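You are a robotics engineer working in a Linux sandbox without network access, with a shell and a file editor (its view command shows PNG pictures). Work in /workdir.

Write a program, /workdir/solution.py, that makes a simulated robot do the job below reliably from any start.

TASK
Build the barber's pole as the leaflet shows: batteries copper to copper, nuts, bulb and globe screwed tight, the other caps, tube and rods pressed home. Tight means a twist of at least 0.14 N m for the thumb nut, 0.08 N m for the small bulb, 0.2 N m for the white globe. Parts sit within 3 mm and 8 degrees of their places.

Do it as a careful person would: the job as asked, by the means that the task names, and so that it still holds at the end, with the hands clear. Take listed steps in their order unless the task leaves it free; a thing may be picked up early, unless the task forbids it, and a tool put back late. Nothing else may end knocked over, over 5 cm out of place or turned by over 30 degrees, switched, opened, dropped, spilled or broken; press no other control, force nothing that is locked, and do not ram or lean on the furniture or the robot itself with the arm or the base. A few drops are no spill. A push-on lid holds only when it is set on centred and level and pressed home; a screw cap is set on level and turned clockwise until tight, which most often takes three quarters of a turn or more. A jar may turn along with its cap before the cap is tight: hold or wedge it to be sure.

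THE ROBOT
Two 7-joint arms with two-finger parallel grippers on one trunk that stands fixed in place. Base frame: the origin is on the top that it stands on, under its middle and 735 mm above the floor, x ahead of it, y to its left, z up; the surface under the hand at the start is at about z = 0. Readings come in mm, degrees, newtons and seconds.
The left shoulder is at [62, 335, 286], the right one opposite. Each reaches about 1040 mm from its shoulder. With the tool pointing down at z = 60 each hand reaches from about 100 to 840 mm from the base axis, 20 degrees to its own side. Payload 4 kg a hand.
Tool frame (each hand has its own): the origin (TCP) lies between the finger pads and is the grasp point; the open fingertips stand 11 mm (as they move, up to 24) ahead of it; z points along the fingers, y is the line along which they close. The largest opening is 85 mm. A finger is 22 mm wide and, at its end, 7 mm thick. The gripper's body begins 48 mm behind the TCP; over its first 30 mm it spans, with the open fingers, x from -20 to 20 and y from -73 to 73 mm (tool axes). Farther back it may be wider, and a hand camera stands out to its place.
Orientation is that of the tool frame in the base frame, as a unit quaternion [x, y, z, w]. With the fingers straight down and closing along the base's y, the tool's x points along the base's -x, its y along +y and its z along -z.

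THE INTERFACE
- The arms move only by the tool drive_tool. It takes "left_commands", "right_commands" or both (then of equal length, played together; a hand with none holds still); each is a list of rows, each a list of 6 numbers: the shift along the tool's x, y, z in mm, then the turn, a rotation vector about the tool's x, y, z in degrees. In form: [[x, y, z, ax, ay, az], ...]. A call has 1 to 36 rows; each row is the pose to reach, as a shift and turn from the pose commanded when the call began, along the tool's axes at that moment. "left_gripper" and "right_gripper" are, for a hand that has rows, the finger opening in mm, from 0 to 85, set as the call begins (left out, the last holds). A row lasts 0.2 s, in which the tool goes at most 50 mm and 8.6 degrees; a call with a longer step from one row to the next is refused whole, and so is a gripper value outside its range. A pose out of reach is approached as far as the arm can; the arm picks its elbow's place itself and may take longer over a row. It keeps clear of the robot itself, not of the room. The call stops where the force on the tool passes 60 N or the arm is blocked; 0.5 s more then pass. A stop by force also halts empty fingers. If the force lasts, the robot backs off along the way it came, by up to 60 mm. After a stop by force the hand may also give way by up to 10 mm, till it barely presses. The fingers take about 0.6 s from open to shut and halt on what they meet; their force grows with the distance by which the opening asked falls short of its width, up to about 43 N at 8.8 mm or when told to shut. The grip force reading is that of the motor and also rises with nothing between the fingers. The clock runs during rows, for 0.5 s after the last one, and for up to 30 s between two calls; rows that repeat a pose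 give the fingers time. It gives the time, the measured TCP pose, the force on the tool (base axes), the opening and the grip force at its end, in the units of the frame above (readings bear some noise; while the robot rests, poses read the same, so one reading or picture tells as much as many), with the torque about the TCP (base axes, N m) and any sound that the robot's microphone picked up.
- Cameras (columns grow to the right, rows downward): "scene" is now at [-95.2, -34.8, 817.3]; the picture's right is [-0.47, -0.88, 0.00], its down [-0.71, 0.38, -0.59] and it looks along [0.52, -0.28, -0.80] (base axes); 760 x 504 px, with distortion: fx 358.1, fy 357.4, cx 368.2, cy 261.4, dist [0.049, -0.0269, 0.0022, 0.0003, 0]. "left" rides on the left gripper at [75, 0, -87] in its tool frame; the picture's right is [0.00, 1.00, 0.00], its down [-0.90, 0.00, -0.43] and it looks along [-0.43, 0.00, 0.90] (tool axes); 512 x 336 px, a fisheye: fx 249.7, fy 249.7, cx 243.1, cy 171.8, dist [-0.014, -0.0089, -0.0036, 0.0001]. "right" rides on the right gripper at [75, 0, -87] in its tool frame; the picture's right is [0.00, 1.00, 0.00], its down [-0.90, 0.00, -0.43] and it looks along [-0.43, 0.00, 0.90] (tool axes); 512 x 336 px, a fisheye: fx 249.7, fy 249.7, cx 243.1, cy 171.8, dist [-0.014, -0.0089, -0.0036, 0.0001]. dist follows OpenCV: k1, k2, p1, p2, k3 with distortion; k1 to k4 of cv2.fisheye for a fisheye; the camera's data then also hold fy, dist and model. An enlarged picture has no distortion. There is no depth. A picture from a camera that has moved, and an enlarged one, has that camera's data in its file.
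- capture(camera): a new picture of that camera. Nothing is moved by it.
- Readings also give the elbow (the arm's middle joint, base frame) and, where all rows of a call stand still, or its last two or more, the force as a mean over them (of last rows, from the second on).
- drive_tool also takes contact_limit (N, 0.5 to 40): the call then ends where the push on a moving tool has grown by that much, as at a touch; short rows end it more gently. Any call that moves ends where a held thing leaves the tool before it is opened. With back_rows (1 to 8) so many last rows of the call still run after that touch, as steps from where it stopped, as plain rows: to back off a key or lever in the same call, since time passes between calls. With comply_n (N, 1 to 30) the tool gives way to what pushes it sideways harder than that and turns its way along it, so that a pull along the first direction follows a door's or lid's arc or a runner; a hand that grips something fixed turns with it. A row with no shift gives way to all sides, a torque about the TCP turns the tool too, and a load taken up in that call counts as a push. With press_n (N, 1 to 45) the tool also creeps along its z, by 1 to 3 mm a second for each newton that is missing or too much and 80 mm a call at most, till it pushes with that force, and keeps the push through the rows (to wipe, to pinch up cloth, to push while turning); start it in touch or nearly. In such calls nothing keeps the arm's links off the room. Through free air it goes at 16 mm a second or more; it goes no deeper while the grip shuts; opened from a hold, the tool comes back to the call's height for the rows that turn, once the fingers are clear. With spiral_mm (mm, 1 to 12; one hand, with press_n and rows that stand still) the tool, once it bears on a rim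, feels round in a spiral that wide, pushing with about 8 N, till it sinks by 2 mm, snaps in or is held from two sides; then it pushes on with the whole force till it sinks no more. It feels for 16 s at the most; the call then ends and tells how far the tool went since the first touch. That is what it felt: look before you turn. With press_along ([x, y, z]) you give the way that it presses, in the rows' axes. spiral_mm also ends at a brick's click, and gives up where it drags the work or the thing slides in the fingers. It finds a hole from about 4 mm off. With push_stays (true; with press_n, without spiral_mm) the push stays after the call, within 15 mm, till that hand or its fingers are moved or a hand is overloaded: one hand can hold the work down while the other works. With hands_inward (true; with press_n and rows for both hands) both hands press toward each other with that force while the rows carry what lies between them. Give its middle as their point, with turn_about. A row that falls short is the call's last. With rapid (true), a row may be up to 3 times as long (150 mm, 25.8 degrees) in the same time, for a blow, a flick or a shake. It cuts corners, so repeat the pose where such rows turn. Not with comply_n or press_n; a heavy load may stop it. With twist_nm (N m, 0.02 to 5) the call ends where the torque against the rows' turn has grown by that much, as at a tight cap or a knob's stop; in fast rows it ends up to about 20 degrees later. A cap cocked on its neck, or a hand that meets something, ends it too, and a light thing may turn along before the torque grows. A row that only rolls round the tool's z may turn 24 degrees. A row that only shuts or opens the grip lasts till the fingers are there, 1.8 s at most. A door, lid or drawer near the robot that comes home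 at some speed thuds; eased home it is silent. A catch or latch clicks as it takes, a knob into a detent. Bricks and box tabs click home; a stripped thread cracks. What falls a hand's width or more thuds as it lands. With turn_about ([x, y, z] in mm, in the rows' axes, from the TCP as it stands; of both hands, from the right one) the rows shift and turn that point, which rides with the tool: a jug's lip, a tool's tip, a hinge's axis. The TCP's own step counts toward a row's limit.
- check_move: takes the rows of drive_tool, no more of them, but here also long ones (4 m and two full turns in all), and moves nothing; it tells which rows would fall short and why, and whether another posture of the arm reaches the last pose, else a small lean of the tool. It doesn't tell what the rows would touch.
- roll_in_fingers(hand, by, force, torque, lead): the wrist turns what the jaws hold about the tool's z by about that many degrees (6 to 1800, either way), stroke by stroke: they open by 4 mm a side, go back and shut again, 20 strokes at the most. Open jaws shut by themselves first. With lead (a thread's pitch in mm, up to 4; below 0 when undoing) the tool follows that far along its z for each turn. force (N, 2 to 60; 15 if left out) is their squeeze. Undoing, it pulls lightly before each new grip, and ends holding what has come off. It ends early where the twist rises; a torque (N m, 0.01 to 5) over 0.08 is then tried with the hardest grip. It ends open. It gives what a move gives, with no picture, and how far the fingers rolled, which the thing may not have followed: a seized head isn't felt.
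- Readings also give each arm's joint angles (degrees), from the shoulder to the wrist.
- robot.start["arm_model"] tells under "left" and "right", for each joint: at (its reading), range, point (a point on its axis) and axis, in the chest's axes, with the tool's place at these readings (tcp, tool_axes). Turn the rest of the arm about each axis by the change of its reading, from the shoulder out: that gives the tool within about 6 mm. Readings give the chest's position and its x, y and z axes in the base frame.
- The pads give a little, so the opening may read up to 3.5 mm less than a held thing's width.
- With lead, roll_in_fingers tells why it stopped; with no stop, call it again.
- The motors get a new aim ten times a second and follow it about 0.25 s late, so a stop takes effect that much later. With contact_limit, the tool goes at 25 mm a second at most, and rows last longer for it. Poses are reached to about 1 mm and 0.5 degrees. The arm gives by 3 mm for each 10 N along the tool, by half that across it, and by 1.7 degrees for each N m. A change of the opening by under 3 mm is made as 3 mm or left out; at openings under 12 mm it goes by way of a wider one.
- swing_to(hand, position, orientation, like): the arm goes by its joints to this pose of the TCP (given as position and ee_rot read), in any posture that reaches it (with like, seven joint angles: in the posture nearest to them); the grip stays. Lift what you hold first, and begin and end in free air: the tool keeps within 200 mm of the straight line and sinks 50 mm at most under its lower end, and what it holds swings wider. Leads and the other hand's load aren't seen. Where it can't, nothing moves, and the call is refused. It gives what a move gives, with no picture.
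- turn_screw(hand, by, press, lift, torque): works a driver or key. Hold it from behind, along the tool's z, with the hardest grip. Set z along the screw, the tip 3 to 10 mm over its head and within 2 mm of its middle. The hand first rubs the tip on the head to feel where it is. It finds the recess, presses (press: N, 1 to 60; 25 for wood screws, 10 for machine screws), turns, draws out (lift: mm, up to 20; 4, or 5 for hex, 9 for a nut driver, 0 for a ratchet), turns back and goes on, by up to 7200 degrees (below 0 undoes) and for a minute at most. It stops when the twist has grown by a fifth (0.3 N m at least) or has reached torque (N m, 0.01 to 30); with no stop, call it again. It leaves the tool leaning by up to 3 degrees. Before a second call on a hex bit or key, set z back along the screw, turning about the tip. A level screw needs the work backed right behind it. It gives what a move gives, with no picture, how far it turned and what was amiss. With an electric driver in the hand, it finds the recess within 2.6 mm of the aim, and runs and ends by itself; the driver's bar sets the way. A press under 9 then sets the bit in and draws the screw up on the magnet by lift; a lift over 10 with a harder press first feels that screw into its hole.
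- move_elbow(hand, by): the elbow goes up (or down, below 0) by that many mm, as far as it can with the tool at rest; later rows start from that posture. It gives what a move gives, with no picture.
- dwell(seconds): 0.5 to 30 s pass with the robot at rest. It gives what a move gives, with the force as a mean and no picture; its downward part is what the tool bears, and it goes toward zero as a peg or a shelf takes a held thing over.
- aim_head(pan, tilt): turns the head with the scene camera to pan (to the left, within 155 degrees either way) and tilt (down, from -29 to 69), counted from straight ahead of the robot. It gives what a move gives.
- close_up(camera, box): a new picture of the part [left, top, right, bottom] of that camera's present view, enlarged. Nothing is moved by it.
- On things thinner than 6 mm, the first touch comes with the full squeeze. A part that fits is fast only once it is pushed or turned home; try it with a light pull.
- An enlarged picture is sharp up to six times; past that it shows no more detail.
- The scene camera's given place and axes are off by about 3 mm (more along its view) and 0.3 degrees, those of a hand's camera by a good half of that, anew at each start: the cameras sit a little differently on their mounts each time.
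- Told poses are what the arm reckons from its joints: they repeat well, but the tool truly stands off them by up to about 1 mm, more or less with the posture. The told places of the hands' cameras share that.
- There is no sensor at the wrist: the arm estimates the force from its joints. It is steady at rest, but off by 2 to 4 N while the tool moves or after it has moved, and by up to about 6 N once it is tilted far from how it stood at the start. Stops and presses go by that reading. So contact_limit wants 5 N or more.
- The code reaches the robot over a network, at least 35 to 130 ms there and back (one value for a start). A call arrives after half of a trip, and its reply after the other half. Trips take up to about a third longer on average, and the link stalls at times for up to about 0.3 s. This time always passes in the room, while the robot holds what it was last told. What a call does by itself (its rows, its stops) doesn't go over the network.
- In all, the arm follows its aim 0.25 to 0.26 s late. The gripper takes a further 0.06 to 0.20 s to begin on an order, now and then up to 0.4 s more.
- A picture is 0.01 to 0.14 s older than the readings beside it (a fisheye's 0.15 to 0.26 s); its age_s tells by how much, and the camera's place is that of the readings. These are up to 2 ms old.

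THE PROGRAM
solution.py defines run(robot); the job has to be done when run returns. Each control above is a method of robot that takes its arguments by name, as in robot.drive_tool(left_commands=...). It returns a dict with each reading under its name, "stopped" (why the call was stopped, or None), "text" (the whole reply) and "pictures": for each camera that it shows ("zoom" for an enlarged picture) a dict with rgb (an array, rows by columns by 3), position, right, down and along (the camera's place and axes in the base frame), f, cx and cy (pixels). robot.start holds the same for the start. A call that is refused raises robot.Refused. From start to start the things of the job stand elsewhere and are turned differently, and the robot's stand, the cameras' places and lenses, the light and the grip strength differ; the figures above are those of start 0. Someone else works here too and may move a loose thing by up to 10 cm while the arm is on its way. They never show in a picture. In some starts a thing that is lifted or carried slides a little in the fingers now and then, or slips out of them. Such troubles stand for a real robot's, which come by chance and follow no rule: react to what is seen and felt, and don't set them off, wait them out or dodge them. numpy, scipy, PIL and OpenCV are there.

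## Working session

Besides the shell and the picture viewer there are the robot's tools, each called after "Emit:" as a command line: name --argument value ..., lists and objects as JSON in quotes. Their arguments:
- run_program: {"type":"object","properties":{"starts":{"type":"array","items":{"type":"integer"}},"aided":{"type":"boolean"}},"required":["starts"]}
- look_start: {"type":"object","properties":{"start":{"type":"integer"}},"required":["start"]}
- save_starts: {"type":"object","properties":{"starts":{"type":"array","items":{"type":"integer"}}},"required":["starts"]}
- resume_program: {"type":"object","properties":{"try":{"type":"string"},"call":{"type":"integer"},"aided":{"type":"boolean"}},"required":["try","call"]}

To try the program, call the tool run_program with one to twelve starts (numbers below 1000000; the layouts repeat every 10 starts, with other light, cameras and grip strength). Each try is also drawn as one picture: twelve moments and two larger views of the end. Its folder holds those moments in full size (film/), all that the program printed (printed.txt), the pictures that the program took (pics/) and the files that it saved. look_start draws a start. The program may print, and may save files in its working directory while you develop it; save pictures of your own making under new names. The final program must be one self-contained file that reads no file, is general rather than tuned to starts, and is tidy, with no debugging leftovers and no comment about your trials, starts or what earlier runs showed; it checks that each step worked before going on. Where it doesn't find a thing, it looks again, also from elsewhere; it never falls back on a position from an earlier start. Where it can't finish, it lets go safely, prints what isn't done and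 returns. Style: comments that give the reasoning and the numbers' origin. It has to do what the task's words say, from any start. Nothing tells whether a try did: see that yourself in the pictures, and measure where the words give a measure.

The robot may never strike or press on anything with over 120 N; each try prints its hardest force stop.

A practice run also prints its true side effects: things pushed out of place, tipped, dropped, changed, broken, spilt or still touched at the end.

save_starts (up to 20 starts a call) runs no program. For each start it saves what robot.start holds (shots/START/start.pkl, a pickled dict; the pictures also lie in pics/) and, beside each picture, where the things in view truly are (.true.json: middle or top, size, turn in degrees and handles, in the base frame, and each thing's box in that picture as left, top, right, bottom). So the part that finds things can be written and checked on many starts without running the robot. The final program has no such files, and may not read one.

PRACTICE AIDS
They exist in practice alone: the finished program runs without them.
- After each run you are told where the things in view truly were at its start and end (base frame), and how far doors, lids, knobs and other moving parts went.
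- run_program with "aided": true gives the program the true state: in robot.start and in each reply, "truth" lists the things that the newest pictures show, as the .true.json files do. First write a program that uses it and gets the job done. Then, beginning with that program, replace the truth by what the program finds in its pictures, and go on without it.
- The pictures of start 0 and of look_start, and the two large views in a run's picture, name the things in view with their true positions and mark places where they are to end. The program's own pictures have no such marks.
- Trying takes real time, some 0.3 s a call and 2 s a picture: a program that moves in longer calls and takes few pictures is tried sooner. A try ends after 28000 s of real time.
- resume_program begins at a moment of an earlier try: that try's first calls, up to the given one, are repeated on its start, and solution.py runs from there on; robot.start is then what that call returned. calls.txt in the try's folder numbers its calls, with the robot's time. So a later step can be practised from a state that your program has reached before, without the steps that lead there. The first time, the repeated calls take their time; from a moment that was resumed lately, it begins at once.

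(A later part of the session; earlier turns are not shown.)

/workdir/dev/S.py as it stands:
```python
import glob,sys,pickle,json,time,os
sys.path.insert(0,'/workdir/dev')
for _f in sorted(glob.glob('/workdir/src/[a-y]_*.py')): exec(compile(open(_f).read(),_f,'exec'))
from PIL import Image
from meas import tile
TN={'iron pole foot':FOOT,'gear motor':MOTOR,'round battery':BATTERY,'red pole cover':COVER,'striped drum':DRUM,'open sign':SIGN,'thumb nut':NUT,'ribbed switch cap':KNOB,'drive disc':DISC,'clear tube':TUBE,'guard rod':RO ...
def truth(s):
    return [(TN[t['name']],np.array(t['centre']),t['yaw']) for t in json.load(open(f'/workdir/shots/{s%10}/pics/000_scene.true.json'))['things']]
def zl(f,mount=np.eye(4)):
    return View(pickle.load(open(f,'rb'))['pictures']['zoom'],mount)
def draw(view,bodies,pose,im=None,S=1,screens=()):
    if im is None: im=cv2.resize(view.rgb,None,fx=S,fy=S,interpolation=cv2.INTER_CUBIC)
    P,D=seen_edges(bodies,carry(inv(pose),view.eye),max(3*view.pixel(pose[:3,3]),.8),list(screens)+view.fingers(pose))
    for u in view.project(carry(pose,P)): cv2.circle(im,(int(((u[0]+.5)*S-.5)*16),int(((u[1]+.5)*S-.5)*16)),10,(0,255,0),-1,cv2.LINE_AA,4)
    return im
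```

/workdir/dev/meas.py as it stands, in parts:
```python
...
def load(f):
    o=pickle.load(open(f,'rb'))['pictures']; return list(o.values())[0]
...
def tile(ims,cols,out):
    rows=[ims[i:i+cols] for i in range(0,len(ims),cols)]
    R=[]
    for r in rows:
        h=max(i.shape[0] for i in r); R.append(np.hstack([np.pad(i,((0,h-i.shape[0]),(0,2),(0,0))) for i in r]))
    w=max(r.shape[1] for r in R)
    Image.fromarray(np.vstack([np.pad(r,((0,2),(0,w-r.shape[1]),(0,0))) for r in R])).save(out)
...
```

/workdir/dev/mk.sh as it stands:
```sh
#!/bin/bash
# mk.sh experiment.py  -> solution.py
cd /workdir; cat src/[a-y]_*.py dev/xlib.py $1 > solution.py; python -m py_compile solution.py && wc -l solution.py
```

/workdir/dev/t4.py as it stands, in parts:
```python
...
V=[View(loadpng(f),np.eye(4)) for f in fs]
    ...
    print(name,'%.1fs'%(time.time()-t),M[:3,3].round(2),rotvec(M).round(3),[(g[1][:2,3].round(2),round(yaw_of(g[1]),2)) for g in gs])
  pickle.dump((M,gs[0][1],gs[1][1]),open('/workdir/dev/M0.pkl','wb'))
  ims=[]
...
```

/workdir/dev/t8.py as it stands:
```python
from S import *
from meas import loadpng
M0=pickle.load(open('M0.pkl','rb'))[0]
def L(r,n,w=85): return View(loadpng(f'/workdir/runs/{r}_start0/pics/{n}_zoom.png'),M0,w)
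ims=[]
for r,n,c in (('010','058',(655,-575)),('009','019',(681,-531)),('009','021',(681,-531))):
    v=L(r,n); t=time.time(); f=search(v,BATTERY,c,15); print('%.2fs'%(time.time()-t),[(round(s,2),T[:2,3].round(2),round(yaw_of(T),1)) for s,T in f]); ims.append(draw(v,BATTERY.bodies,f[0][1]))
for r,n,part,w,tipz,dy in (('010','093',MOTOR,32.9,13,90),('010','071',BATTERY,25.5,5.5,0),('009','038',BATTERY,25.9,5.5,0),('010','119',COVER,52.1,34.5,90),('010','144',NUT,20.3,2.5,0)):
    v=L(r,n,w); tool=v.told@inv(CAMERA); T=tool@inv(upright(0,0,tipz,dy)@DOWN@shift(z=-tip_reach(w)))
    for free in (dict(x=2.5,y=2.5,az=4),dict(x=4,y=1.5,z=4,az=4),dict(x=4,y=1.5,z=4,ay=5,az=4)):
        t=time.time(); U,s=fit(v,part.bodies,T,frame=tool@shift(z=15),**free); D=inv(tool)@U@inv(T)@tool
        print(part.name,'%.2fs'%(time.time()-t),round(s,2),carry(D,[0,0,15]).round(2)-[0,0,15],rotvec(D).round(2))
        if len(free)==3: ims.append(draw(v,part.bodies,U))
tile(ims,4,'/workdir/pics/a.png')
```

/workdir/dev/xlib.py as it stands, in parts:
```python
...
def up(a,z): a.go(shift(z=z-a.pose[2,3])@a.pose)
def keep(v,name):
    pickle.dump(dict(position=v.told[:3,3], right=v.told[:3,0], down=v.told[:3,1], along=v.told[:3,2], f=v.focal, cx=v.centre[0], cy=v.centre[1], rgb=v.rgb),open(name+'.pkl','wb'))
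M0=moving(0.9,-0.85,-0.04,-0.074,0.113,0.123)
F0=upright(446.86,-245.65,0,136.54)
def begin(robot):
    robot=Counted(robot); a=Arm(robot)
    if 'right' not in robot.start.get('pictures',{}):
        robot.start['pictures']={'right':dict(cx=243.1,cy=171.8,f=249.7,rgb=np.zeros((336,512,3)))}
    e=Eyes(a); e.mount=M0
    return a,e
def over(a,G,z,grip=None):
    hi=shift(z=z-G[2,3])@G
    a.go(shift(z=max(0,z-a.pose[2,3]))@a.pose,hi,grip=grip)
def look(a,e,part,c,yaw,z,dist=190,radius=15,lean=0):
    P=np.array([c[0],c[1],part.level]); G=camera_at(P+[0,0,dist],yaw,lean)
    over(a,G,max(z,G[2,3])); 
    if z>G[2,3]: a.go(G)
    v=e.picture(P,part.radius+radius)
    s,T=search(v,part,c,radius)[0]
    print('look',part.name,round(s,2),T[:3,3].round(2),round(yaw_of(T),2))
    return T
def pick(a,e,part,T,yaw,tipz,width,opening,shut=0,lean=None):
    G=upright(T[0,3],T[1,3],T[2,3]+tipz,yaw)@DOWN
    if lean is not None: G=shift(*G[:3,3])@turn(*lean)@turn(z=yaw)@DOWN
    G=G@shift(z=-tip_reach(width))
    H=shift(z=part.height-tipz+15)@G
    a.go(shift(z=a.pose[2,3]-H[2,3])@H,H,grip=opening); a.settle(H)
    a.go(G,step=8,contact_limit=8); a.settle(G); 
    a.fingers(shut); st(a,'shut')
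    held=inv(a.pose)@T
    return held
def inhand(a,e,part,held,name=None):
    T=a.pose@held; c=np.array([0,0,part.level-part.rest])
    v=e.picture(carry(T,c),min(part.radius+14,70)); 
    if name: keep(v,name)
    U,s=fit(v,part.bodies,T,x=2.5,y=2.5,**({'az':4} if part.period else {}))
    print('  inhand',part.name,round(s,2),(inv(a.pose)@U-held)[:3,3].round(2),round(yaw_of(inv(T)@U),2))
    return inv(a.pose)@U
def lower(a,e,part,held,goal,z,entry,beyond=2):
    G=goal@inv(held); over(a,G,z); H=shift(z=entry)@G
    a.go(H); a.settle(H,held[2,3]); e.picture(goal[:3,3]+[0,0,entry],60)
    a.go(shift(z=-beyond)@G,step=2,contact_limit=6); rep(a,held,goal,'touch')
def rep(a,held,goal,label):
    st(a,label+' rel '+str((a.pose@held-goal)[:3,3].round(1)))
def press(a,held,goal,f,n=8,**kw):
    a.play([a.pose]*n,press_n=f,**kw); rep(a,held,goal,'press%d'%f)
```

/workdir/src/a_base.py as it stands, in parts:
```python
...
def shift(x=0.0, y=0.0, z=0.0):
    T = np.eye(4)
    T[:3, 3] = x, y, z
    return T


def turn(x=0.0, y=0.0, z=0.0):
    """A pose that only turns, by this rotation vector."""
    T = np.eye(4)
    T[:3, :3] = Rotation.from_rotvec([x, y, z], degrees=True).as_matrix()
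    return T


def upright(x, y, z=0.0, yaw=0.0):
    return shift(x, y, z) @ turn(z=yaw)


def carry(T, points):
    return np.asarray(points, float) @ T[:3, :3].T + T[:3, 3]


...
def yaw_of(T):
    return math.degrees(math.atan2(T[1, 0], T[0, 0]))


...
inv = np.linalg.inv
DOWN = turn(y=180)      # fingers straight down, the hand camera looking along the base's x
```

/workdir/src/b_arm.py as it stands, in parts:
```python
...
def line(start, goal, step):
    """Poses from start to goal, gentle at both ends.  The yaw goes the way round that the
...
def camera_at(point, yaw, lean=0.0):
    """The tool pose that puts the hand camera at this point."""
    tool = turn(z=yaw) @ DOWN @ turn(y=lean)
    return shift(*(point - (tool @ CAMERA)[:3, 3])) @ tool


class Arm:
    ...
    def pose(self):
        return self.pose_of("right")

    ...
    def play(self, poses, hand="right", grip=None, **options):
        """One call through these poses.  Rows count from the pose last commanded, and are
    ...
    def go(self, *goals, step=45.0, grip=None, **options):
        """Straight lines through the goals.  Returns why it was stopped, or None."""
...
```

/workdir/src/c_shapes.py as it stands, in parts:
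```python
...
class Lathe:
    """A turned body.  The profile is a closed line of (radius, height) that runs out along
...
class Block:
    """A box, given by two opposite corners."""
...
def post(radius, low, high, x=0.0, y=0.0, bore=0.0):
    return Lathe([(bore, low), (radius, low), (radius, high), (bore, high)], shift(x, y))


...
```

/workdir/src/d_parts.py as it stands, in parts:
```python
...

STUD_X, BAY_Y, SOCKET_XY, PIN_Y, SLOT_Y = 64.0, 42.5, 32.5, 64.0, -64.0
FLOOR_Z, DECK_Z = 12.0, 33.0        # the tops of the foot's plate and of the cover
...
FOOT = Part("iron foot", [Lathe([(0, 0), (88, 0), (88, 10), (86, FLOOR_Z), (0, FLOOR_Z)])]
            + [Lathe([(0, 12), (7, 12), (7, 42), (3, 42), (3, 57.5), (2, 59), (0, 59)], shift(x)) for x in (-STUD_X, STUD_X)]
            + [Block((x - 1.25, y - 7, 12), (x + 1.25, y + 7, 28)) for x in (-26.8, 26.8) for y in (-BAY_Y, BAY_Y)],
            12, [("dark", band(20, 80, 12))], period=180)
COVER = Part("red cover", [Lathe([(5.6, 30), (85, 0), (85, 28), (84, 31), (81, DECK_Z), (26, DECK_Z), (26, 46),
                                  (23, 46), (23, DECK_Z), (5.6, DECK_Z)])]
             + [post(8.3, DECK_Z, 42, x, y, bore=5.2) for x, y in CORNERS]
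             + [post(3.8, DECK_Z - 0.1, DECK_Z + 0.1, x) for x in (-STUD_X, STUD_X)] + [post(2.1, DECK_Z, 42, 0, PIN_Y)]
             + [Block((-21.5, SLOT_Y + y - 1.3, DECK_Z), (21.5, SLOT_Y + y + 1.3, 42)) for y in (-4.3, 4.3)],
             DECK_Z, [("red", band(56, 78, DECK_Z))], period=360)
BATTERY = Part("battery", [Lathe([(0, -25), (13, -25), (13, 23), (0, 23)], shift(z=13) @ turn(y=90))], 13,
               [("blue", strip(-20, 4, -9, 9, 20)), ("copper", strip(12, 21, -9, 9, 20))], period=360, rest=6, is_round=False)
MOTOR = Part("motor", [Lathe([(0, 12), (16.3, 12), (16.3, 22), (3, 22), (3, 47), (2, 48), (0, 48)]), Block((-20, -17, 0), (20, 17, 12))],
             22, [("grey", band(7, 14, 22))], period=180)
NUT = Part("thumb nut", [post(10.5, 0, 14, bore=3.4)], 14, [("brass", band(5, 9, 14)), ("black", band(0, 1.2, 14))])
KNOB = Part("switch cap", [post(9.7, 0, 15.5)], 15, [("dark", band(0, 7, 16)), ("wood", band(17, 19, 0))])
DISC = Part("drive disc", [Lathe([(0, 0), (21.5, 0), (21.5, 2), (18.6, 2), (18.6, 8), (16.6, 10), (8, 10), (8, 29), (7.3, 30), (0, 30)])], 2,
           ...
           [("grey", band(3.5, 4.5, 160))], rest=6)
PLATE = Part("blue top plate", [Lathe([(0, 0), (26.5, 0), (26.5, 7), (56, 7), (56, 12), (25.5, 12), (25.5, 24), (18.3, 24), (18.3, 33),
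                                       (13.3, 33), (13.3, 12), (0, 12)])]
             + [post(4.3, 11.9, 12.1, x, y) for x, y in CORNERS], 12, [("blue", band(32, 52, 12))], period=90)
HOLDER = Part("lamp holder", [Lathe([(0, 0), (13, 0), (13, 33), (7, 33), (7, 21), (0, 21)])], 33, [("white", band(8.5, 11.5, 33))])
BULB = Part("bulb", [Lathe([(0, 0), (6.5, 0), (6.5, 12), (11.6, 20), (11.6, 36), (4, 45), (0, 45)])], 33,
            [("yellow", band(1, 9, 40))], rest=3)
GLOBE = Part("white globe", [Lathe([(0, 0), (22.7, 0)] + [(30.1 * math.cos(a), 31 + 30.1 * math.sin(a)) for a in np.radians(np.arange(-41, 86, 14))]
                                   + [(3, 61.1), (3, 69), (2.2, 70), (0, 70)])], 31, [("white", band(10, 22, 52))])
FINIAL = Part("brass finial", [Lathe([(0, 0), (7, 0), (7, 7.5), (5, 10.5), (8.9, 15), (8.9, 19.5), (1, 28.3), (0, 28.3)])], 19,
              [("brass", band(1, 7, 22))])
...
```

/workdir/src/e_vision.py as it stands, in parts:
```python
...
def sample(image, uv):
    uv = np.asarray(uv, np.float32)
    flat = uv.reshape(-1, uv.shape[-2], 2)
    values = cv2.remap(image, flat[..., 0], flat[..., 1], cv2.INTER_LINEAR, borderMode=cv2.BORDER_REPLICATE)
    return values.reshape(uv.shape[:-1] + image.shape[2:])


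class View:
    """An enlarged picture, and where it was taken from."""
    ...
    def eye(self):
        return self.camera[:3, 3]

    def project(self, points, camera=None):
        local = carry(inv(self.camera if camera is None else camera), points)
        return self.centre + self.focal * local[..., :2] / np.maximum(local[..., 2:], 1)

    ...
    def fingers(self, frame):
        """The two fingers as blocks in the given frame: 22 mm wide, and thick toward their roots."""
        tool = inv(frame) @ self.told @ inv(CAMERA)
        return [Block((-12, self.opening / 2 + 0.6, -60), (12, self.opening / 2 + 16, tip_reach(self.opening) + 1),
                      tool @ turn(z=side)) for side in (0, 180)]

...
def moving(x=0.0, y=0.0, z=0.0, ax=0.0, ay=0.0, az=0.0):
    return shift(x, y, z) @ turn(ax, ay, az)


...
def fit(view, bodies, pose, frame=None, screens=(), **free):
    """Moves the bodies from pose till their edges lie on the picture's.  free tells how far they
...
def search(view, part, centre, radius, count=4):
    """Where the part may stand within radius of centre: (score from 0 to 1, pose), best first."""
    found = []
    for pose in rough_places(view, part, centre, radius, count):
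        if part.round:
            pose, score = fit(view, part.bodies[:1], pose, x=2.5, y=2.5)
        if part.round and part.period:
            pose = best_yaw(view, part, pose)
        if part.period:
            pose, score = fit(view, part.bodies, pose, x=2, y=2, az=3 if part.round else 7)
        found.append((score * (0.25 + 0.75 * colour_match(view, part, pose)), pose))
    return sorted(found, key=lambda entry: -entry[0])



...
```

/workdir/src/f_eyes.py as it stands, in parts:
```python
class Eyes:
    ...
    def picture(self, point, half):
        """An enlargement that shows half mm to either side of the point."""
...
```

View /workdir/pics/a.png

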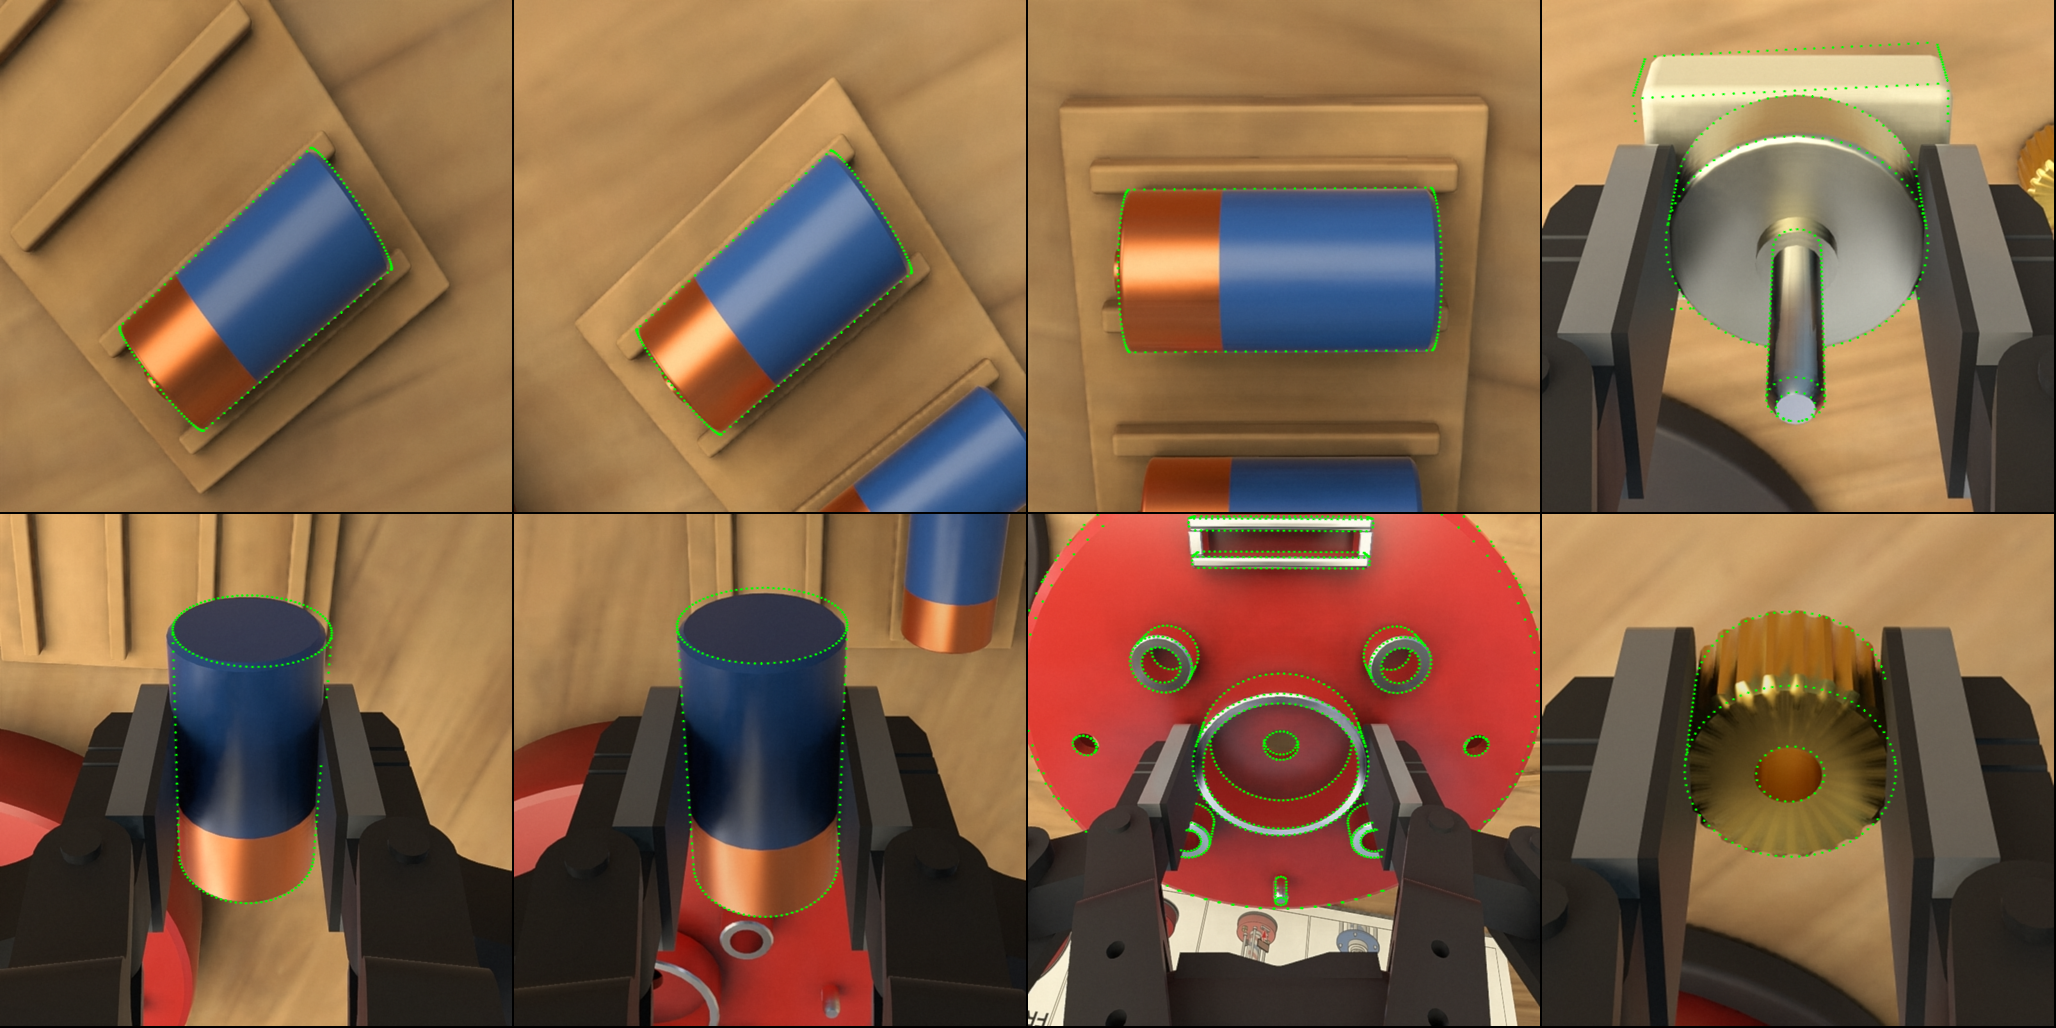

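```bash
cd /workdir; cat > x/e3.py <<'E'
def run(robot):
    a,e=begin(robot)
    for name,P,top,half,yaws in [('plate',[390,-65,15],33,62,(170,260,330)),('holder',[546,-94,20],33,24,(110,200,290)),('bulb',[441,45,28],48,28,(170,240,310)),
        ('finial',[348,101,15],70,18,(190,250,310)),('globe',[303,48,35],70,42,(220,280,330)),('cap',[288,153,8],50,16,(230,290,340))]:
        P=np.array(P,float)
        G=camera_at(np.r_[P[:2],top+135],yaws[1]); over(a,G,max(G[2,3],130)); a.go(G); keep(e.picture(P,half),name+'0')
        for k,yaw in enumerate(yaws):
            a.go(shift(z=max(0,top+30-a.pose[2,3]))@a.pose,upright(P[0],P[1],top+30,yaw)@DOWN); keep(e.picture(P,half),name+str(k+1))
        up(a,140)
    up(a,215)
    P=np.array([224,88,25.])
    for k,(yaw,d) in enumerate(((213,0),(213,90),(303,90),(340,90))):
        a.go(camera_at(np.array([P[0]-d*math.cos(math.radians(yaw)),P[1]-d*math.sin(math.radians(yaw)),302]),yaw)); keep(e.picture(P,42),'sign%d'%k)
E
dev/mk.sh x/e3.py
```

```text
800 solution.py
```

Emit:
resume_program --try "009_start0" --call 12

```text
start 0: the program ran to its end; ended at 135 s after 69 calls; force stops 0; side effects: none; picture: runs/011_start0/film.png
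truly, at the start (base frame, mm): iron pole foot middle [446.0, -245.0, 30.0], turned 137.0 degrees; gear motor middle [654.0, -217.0, 24.0], turned 118.0 degrees; round battery middle [654.0, -576.0, 19.0], turned 149.0 degrees; round battery middle [681.0, -531.0, 19.0], turned 149.0 degrees; red pole cover middle [573.0, -418.0, 23.0], turned 144.0 degrees; striped drum middle [285.0, -300.0, 70.0], turned 158.0 degrees; open sign middle [224.0, 88.0, 25.0], turned 123.0 degrees; thumb nut middle [642.0, -294.0, 7.0], turned 116.0 degrees; thumb nut middle [694.0, -329.0, 7.0], turned 99.0 degrees; ribbed switch cap middle [288.0, 153.0, 8.0], turned 136.0 degrees; drive disc middle [753.0, -405.0, 15.0], turned 135.0 degrees; clear tube middle [218.0, -218.0, 80.0], turned 130.0 degrees; guard rod middle [196.0, -62.0, 92.0], turned 116.0 degrees; guard rod middle [178.0, -26.0, 92.0], turned 116.0 degrees; guard rod middle [161.0, 10.0, 92.0], turned 116.0 degrees; guard rod middle [144.0, 46.0, 92.0], turned 116.0 degrees
truly, at the end (base frame, mm): iron pole foot middle [446.0, -245.0, 30.0], turned 137.0 degrees; gear motor middle [654.0, -217.0, 24.0], turned 118.0 degrees; round battery middle [654.0, -576.0, 19.0], turned 149.0 degrees; round battery middle [681.0, -531.0, 19.0], turned 149.0 degrees; red pole cover middle [573.0, -418.0, 23.0], turned 144.0 degrees; striped drum middle [285.0, -300.0, 70.0], turned 158.0 degrees; open sign middle [224.0, 88.0, 25.0], turned 123.0 degrees; thumb nut middle [642.0, -294.0, 7.0], turned 116.0 degrees; thumb nut middle [694.0, -329.0, 7.0], turned 99.0 degrees; ribbed switch cap middle [288.0, 153.0, 8.0], turned 136.0 degrees; drive disc middle [753.0, -405.0, 15.0], turned 135.0 degrees; clear tube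 middle [218.0, -218.0, 80.0], turned 130.0 degrees; guard rod middle [196.0, -62.0, 92.0], turned 116.0 degrees; guard rod middle [178.0, -26.0, 92.0], turned 116.0 degrees; guard rod middle [161.0, 10.0, 92.0], turned 116.0 degrees; guard rod middle [144.0, 46.0, 92.0], turned 116.0 degrees
```

```bash
cd /workdir/dev; cat > rz.py <<'E'
from S import *
from meas import loadpng
M0=pickle.load(open('/workdir/dev/M0.pkl','rb'))[0]
def K(f,w=85): return View(pickle.load(open(f,'rb')),M0,w)
def rzmap(views,pose,body,R,Z,S):
    rs=np.arange(R[0],R[1],1/S*2); zs=np.arange(Z[1],Z[0],-1/S*2)
    r,z=np.meshgrid(rs,zs); tot=np.zeros(r.shape); sil=np.zeros(r.shape)
    per=[]
    for v in views:
        acc=np.zeros(r.shape)
        for a in np.linspace(0,2*np.pi,48,endpoint=False):
            c,s=np.cos(a),np.sin(a)
            P=carry(pose,np.dstack([r*c,r*s,z])); uv=v.project(P); al=v.project(P+0.1*(pose[:3,:3]@[-s,c,0]))-uv; al/=np.linalg.norm(al,axis=2,keepdims=True)+1e-9
            gx,gy=(sample(g,uv) for g in v.slopes)
            st=np.linalg.norm(gx*al[...,1:]-gy*al[...,:1],axis=2); sk=np.linalg.norm(gx*al[...,:1]+gy*al[...,1:],axis=2)
            acc+=np.maximum(st-1.5*sk,0)**0.7
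        per.append(acc/48)
    E=np.mean(per,0); im=cv2.applyColorMap(np.uint8(255*(E/E.max())),cv2.COLORMAP_INFERNO)[...,::-1]
    im=cv2.resize(im,None,fx=2,fy=2); g=im.copy()
    for x in np.arange(np.ceil(R[0]/5)*5,R[1],5): cv2.line(g,(int((x-R[0])*S),0),(int((x-R[0])*S),9999),(0,255,255)); cv2.putText(im,'%d'%x,(int((x-R[0])*S)-6,im.shape[0]-4),0,.4,(255,255,255))
    for y in np.arange(np.ceil(Z[0]/5)*5,Z[1],5): cv2.line(g,(0,int((Z[1]-y)*S)),(9999,int((Z[1]-y)*S)),(0,255,255)); cv2.putText(im,'%d'%y,(0,int((Z[1]-y)*S)+4),0,.4,(255,255,255))
    im=cv2.addWeighted(im,.8,g,.2,0)
    cv2.polylines(im,[np.int32((np.c_[body.profile[:,0]-R[0],Z[1]-body.profile[:,1]])*S)],True,(0,255,0),1)
    pk=(E==cv2.dilate(E,np.ones((7,7))))&(E>0.3*E.max())
    return im,sorted([(round(r[i,j],1),round(z[i,j],1),round(E[i,j]/E.max(),2)) for i,j in zip(*np.nonzero(pk))],key=lambda e:-e[2])[:9]
E
cat > t9.py <<'E'
from rz import *
ims=[];row=[]
for n,p,c in [('plate',PLATE,(390,-65)),('holder',HOLDER,(546,-94)),('bulb',BULB,(441,45)),('finial',FINIAL,(348,101)),('globe',GLOBE,(303,48)),('cap',KNOB,(288,153))]:
    vs=[K(f'/workdir/runs/011_start0/{n}{k}.pkl') for k in range(4)]
    s,T=search(vs[0],p,c,10)[0]
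    im,pk=rzmap(vs,T,p.bodies[0],(0,p.radius+3),(-3,p.height+4),min(16,520/(p.height+7),330/(p.radius+3)))
    print(n,round(s,2),T[:2,3].round(2),[tuple(map(float,x)) for x in pk]); ims.append(im); row.append(cv2.resize(draw(vs[2],p.bodies,T),(330,330),interpolation=cv2.INTER_AREA))
    ims[-1]=np.pad(im,((0,0),(0,max(0,330-im.shape[1])),(0,0)))
tile(row+ims,6,'/workdir/pics/a.png')
E
python t9.py
```

```text
plate 0.71 [389.54 -67.87] [(13.6, 32.0, 1.0), (25.4, 23.4, 0.74), (55.8, 10.5, 0.62), (18.2, 33.1, 0.47), (14.3, 24.5, 0.35), (18.6, 25.2, 0.34), (26.5, 15.2, 0.32), (16.1, 28.4, 0.31)]
holder 0.93 [538.97 -96.17] [(7.1, 33.2, 1.0), (7.1, 32.2, 0.93), (12.9, 32.4, 0.78), (13.1, 30.8, 0.71), (12.8, 34.1, 0.48), (7.1, 21.5, 0.48), (6.9, 23.2, 0.41), (13.2, 26.8, 0.34), (13.4, 22.2, 0.34)]
bulb 0.75 [443.52  42.3 ] [(11.4, 36.0, 1.0), (11.2, 37.6, 0.81), (11.6, 34.4, 0.79), (11.6, 21.6, 0.73), (11.8, 31.0, 0.69), (12.2, 22.8, 0.66), (12.2, 24.2, 0.64), (12.0, 28.2, 0.61), (4.0, 43.8, 0.57)]
finial 0.9 [347.29  96.93] [(1.0, 27.7, 1.0), (8.8, 19.9, 0.69), (1.0, 31.6, 0.57), (1.1, 24.0, 0.52), (1.1, 25.0, 0.51), (9.0, 17.4, 0.51), (9.0, 15.9, 0.5), (9.1, 13.4, 0.42), (9.1, 14.2, 0.4)]
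globe 0.94 [305.24  45.16] [(3.0, 67.5, 1.0), (2.1, 69.0, 0.9), (3.0, 61.0, 0.77), (29.0, 39.4, 0.72), (29.3, 37.9, 0.7), (29.9, 34.0, 0.7), (29.6, 35.8, 0.69), (28.4, 42.6, 0.68), (30.2, 32.2, 0.68)]
cap 0.63 [290.24 153.37] [(9.6, 18.1, 1.0), (9.4, 16.9, 0.92), (9.5, 16.1, 0.92), (10.5, 3.8, 0.91), (9.8, 15.0, 0.9), (10.2, 2.4, 0.86), (10.1, 7.0, 0.75), (10.1, 0.6, 0.75), (10.1, 6.2, 0.74)]
```

View /workdir/pics/a.png

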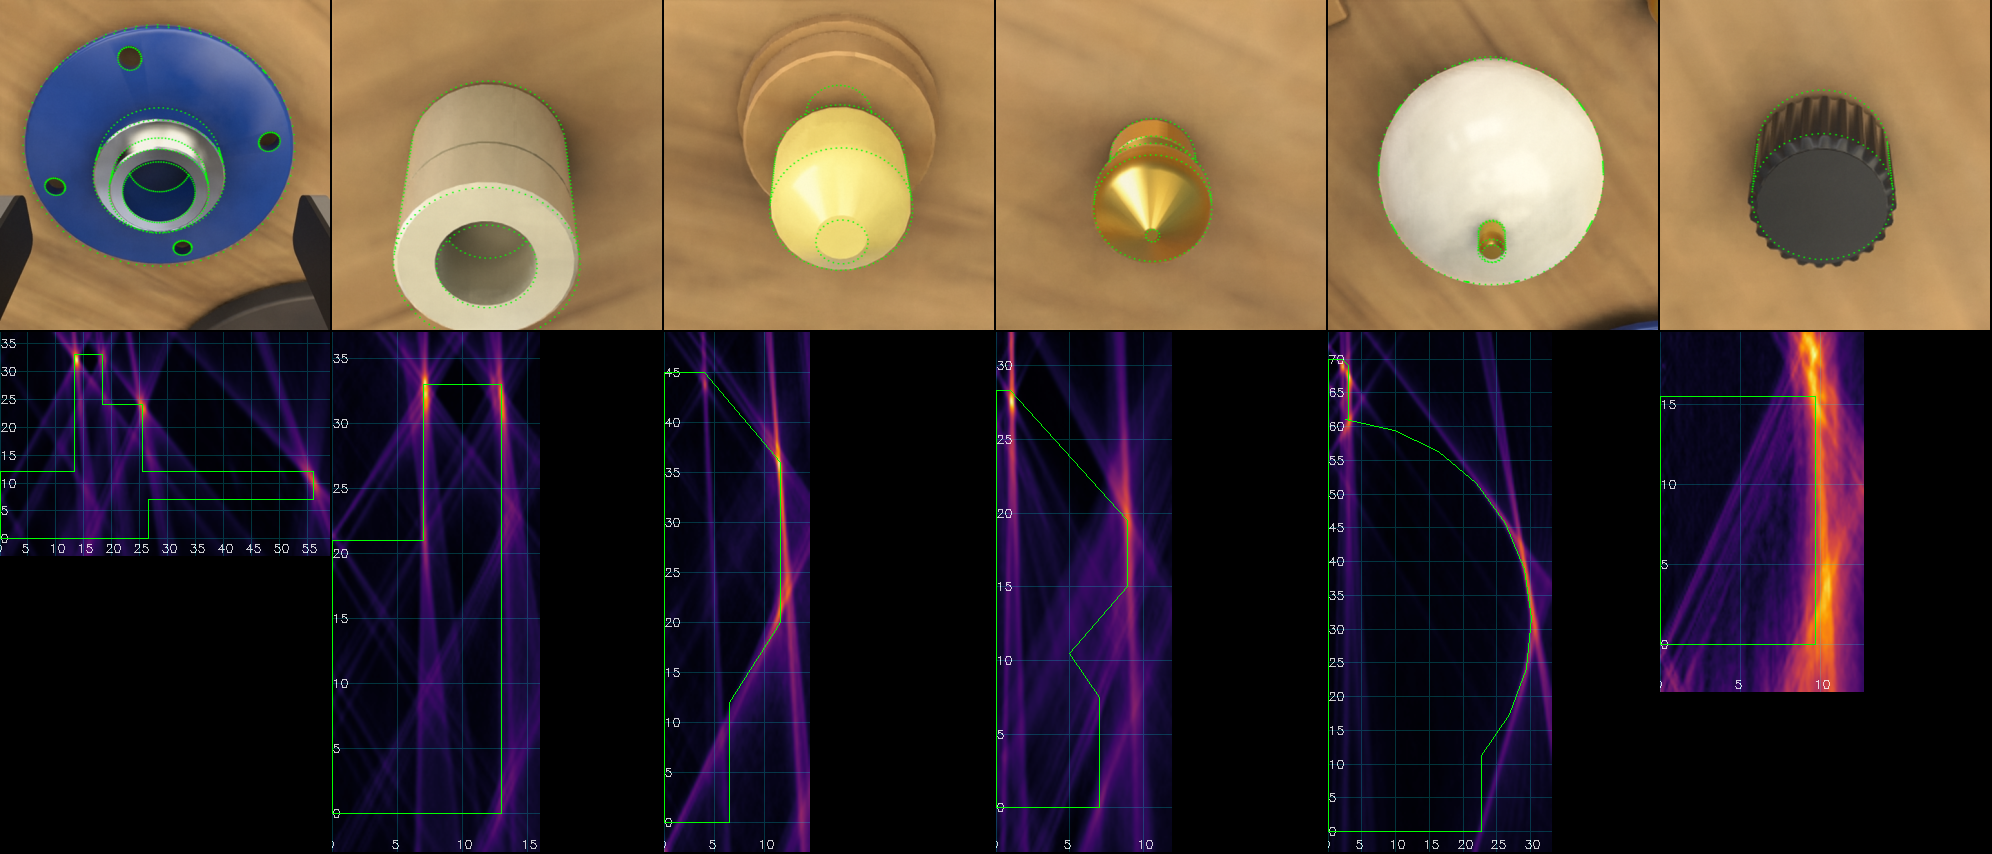

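```bash
cd /workdir/dev; cat > t10.py <<'E'
from rz import *
from t4 import V
M,F,C=pickle.load(open('M0.pkl','rb'))
for v in V: v.camera=v.told@M
def rect(views,pose,z,X,Y,S):
    x,y=np.meshgrid(np.arange(X[0],X[1],1/S),np.arange(Y[1],Y[0],-1/S))
    im=np.mean([sample(v.rgb,v.project(carry(pose,np.dstack([x,y,0*x+z])))).astype(float) for v in views],0)
    im=np.uint8(255*(im/255)**0.7); g=im.copy()
    for t in np.arange(np.ceil(X[0]/5)*5,X[1],5): cv2.line(g,(int((t-X[0])*S),0),(int((t-X[0])*S),9999),(0,255,255)); cv2.putText(im,'%d'%t,(int((t-X[0])*S)-6,im.shape[0]-4),0,.4,(255,255,255))
    for t in np.arange(np.ceil(Y[0]/5)*5,Y[1],5): cv2.line(g,(0,int((Y[1]-t)*S)),(9999,int((Y[1]-t)*S)),(0,255,255)); cv2.putText(im,'%d'%t,(0,int((Y[1]-t)*S)+4),0,.4,(255,255,255))
    return cv2.addWeighted(im,.85,g,.15,0)
tile([rect(V[0:10:2],F,19,(-35,35),(-5,62),9),rect(V[0:10:2],F,28,(-35,35),(-5,62),9),rect(V[10:20:2],C,42,(-27,27),(-76,-20),10)],3,'/workdir/pics/a.png')
# contacts
for z in (26,28,30):
  for sx in (-1,1):
    for sy in (-1,1):
        b=[Block((-1.25,-7,12),(1.25,7,z))]; r=[fit(v,b,F@shift(sx*26.8,sy*42.5),x=1.5,y=2) for v in V[:10]]
        print(z,sx,sy,np.median([(inv(F)@T)[:2,3] for T,s in r],0).round(2),round(np.mean([s for T,s in r]),2))
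E
python t10.py
```

```text
26 -1 -1 [-27.12 -42.37] 0.67
26 -1 1 [-27.2   42.31] 0.54
26 1 -1 [ 27.4  -42.44] 0.62
26 1 1 [27.26 42.39] 0.65
28 -1 -1 [-26.98 -42.03] 0.68
28 -1 1 [-27.02  42.04] 0.62
28 1 -1 [ 27.27 -42.25] 0.65
28 1 1 [27.21 42.25] 0.68
30 -1 -1 [-26.89 -42.  ] 0.64
30 -1 1 [-26.92  41.86] 0.6
30 1 -1 [ 26.99 -42.1 ] 0.67
30 1 1 [26.98 42.17] 0.66
```

View /workdir/pics/a.png

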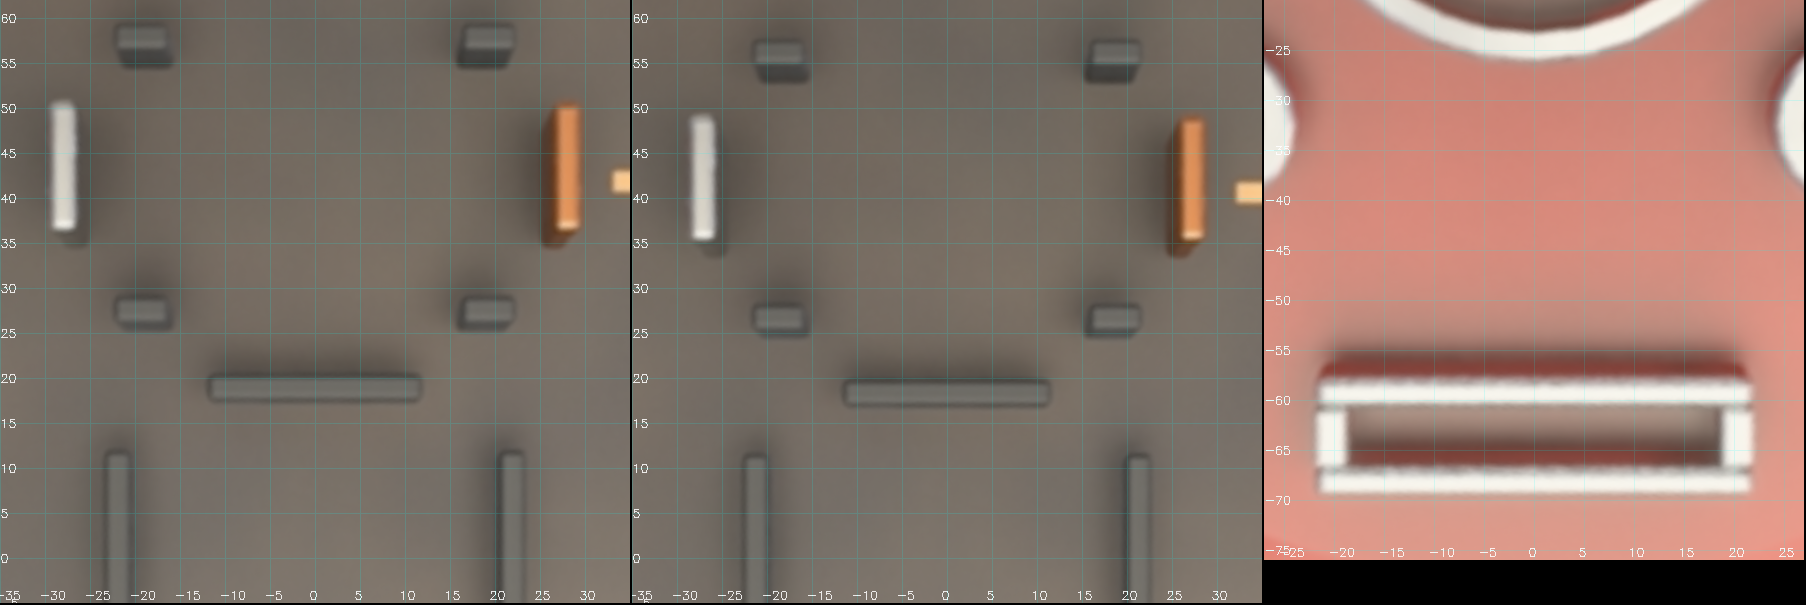

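```bash
cd /workdir; python - <<'E'
p='src/d_parts.py'; s=open(p).read()
s=s.replace("64.0, 42.5, 32.5, 64.0, -64.0","64.0, 42.0, 32.5, 64.0, -64.0")
s=s.replace("Block((x - 1.25, y - 7, 12), (x + 1.25, y + 7, 28)) for x in (-26.8, 26.8)","Block((x - 1.3, y - 7, 12), (x + 1.3, y + 7, 29.5)) for x in (-27, 27)")
s=s.replace("[(0, -25), (13, -25), (13, 23), (0, 23)]","[(0, -25), (12, -25), (12.9, -24), (12.9, 8.5), (13, 8.5), (13, 22.5), (12, 23.5), (3, 23.5), (3, 25), (0, 25)]")
s=s.replace("[(0, 12), (16.3, 12), (16.3, 22), (3, 22), (3, 47), (2, 48), (0, 48)]), Block((-20, -17, 0), (20, 17, 12))]","[(0, 12), (16.5, 12), (16.5, 21.5), (16, 22), (5, 22), (5, 24), (3, 24), (3, 46.5), (2, 48), (0, 48)]),\n                       Block((-19.8, -16.8, 0.6), (19.8, 16.8, 11.4))]")
s=s.replace("[post(9.7, 0, 15.5)], 15,","[Lathe([(0, 0), (10, 0), (10, 15), (9.4, 16), (0, 16)])], 15,")
s=s.replace("(56, 7), (56, 12), (25.5, 12), (25.5, 24), (18.3, 24), (18.3, 33),","(56, 7), (56, 10.5), (55, 12), (25.5, 12), (25.5, 23.5), (18.3, 23.5), (18.3, 32.3),").replace("(13.3, 33), (13.3, 12), (0, 12)","(13.5, 32.3), (13.5, 12), (0, 12)")
s=s.replace("(13, 0), (13, 33), (7, 33), (7, 21), (0, 21)])], 33","(13, 0), (13, 32), (12.4, 32.8), (7.1, 32.8), (7.1, 21.5), (0, 21.5)])], 32")
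s=s.replace("(11.6, 20), (11.6, 36), (4, 45), (0, 45)","(11.6, 21), (11.5, 36), (4, 44), (0, 44)")
s=s.replace("(3, 69), (2.2, 70), (0, 70)","(3, 67.5), (2.1, 69), (0, 69)").replace("(1, 28.3), (0, 28.3)","(1, 27.8), (0, 27.8)")
open(p,'w').write(s)
E
cd dev; cat > t11.py <<'E'
from rz import *
from t4 import V
M,F,C=pickle.load(open('M0.pkl','rb'))
for v in V: v.camera=v.told@M
for name,P,bs,vs in [('stud',F,FOOT.bodies[1:2],V[:10]),('stud',F,FOOT.bodies[2:3],V[:10])]+[('c%d'%k,C,COVER.bodies[k:k+1],V[10:20]) for k in (0,1,2,3,4,5,6,7)]+[('slot',C,COVER.bodies[8:],V[10:20])]:
    r=[fit(v,bs,P,x=1.5,y=1.5) for v in vs]
    print(name,bs[0].middle[:2],np.mean([(inv(P)@T)[:2,3] for T,s in r],0).round(2),round(np.mean([s for T,s in r]),2))
E
python t11.py; python t8.py | cut -c1-150
```

```text
stud [-64.   0.] [ 0.04 -0.04] 0.8
stud [64.  0.] [-0.03 -0.04] 0.85
c0 [0. 0.] [-0.05 -0.06] 0.77
c1 [32.5 32.5] [ 0.06 -0.11] 0.77
c2 [-32.5  32.5] [-0.03 -0.  ] 0.76
c3 [-32.5 -32.5] [ 0.04 -0.17] 0.76
c4 [ 32.5 -32.5] [ 0.   -0.16] 0.72
c5 [-64.   0.] [ 0.09 -0.09] 0.97
c6 [64.  0.] [-0.22 -0.17] 0.97
c7 [ 0. 64.] [-0.   -0.27] 0.62
slot [  0.  -68.3] [0.05 0.2 ] 0.62
0.76s [(0.59, array([ 655.86, -575.44]), 149.3), (0.11, array([ 669.16, -583.28]), -30.5)]
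0.58s [(0.53, array([ 681.55, -532.73]), 149.2), (0.11, array([ 695.18, -540.79]), -30.5)]
0.73s [(0.45, array([ 683.33, -530.2 ]), 147.6), (0.13, array([ 672.69, -546.62]), 148.6)]
motor 0.11s 0.75 [-1.36 -0.01  0.  ] [-0.    0.    0.11]
motor 0.14s 0.77 [-1.71 -0.03  0.52] [-0.    0.    0.12]
motor 0.14s 0.77 [-1.84 -0.04  0.68] [0.   0.56 0.11]
battery 0.06s 0.86 [-0.9  -0.08  0.  ] [ 0.   -0.    0.05]
battery 0.08s 0.86 [-0.95 -0.08  0.08] [ 0.   -0.    0.05]
battery 0.08s 0.86 [-0.96 -0.08  0.08] [-0.   -0.01  0.05]
battery 0.05s 0.81 [-0.84 -0.01  0.  ] [-0.   0.  -0.4]
battery 0.09s 0.84 [-1.19 -0.04  0.58] [-0.    0.   -0.39]
battery 0.09s 0.84 [-1.09 -0.04  0.51] [-0.    0.32 -0.37]
red cover 0.29s 0.71 [-0.35 -0.04  0.  ] [0.  0.  0.3]
red cover 0.29s 0.72 [-0.42 -0.04  0.22] [0.   0.   0.31]
red cover 0.32s 0.72 [-0.43 -0.04  0.26] [ 0.   -0.14  0.29]
thumb nut 0.08s 0.55 [-1.48  0.22  0.  ] [-0.    0.   -4.84]
thumb nut 0.04s 0.62 [-2.49 -0.03  1.13] [-0.    0.   -7.78]
thumb nut 0.05s 0.6 [-1.32  0.02 -0.4 ] [ -0.     1.75 -10.39]
```

```bash
cd /workdir; sed -n '60,68p' runs/010_start0/calls.txt; sed -i 's/x=2, y=2, az=3 if part.round else 7/x=2 if part.round else 4, y=2 if part.round else 4, az=3 if part.round else 7/' src/e_vision.py
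python - <<'E'
p='dev/xlib.py'; s=open(p).read()
s=s.replace("    held=inv(a.pose)@T\n    return held","    held=inv(a.pose)@T; held[1,3]-=carry(held,[0,0,tipz+8])[1]\n    return held")
s=s.replace("    return inv(a.pose)@U\n","    return held\n")
s=s.replace("M0=moving(0.9,-0.85,-0.04,-0.074,0.113,0.123)","M0=moving(0.8,-1.4,0.2,-0.12,0.15,0.08)")
open(p,'w').write(s)
E
cat > x/e2.py <<'E'
def put(a,e,part,held,goal,z,entry,slack=2):
    lower(a,e,part,held,goal,z,entry)
    if (a.pose@held-goal)[2,3]>slack:
        a.play([a.pose]*3,press_n=12,spiral_mm=4); rep(a,held,goal,'spiral')
    return (a.pose@held-goal)[2,3]<slack
def run(robot):
    a,e=begin(robot); F=F0
    T=look(a,e,MOTOR,(654,-217),200,120)
    held=pick(a,e,MOTOR,T,yaw_of(T)+90,13,32.6,46); up(a,110); held=inhand(a,e,MOTOR,held)
    goal=F@shift(z=12)
    if not put(a,e,MOTOR,held,goal,130,14): return
    a.fingers(44); up(a,150); e.picture(F[:3,3]+[0,0,25],70)
    T=look(a,e,COVER,(573,-418),200,150,dist=280)
    held=pick(a,e,COVER,T,yaw_of(T)+90,34.5,52,66); up(a,130); st(a,'lifted'); held=inhand(a,e,COVER,held)
    if not put(a,e,COVER,held,goal,130,52): return
    press(a,held,goal,15); a.fingers(66); up(a,150)
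    a.go(camera_at(F[:3,3]+[0,0,330],200)); v=e.picture(F[:3,3]+[0,0,45],95)
    C,s=fit(v,COVER.bodies,goal,x=2,y=2,z=3,az=2); print('cover',s,C[:3,3],yaw_of(C))
    T=look(a,e,NUT,(642,-294),200,150)
    held=pick(a,e,NUT,T,180,2.5,21.5,36); up(a,110); held=inhand(a,e,NUT,held,'nut')
    goal=F@shift(-STUD_X,0,45); goal[:3,:3]=np.eye(3)
    lower(a,e,NUT,held,goal,130,20); e.picture(goal[:3,3]+[0,0,10],30)
    press(a,held,goal,8)
    print(a.now['right_joint angles'])
    for k in range(10):
        a.play([a.pose@turn(z=15*i) for i in (1,2)],press_n=6,twist_nm=0.2); rep(a,held,goal,'turn')
        if a.now['stopped']: break
    e.picture(goal[:3,3]+[0,0,10],30)
E
dev/mk.sh x/e2.py
```

```text
60 99.4 s drive_tool
61 100.2 s drive_tool
62 100.9 s drive_tool
63 101.0 s close_up
64 104.4 s drive_tool
65 105.4 s drive_tool
66 110.0 s drive_tool
67 110.0 s close_up
68 112.1 s drive_tool
816 solution.py
```

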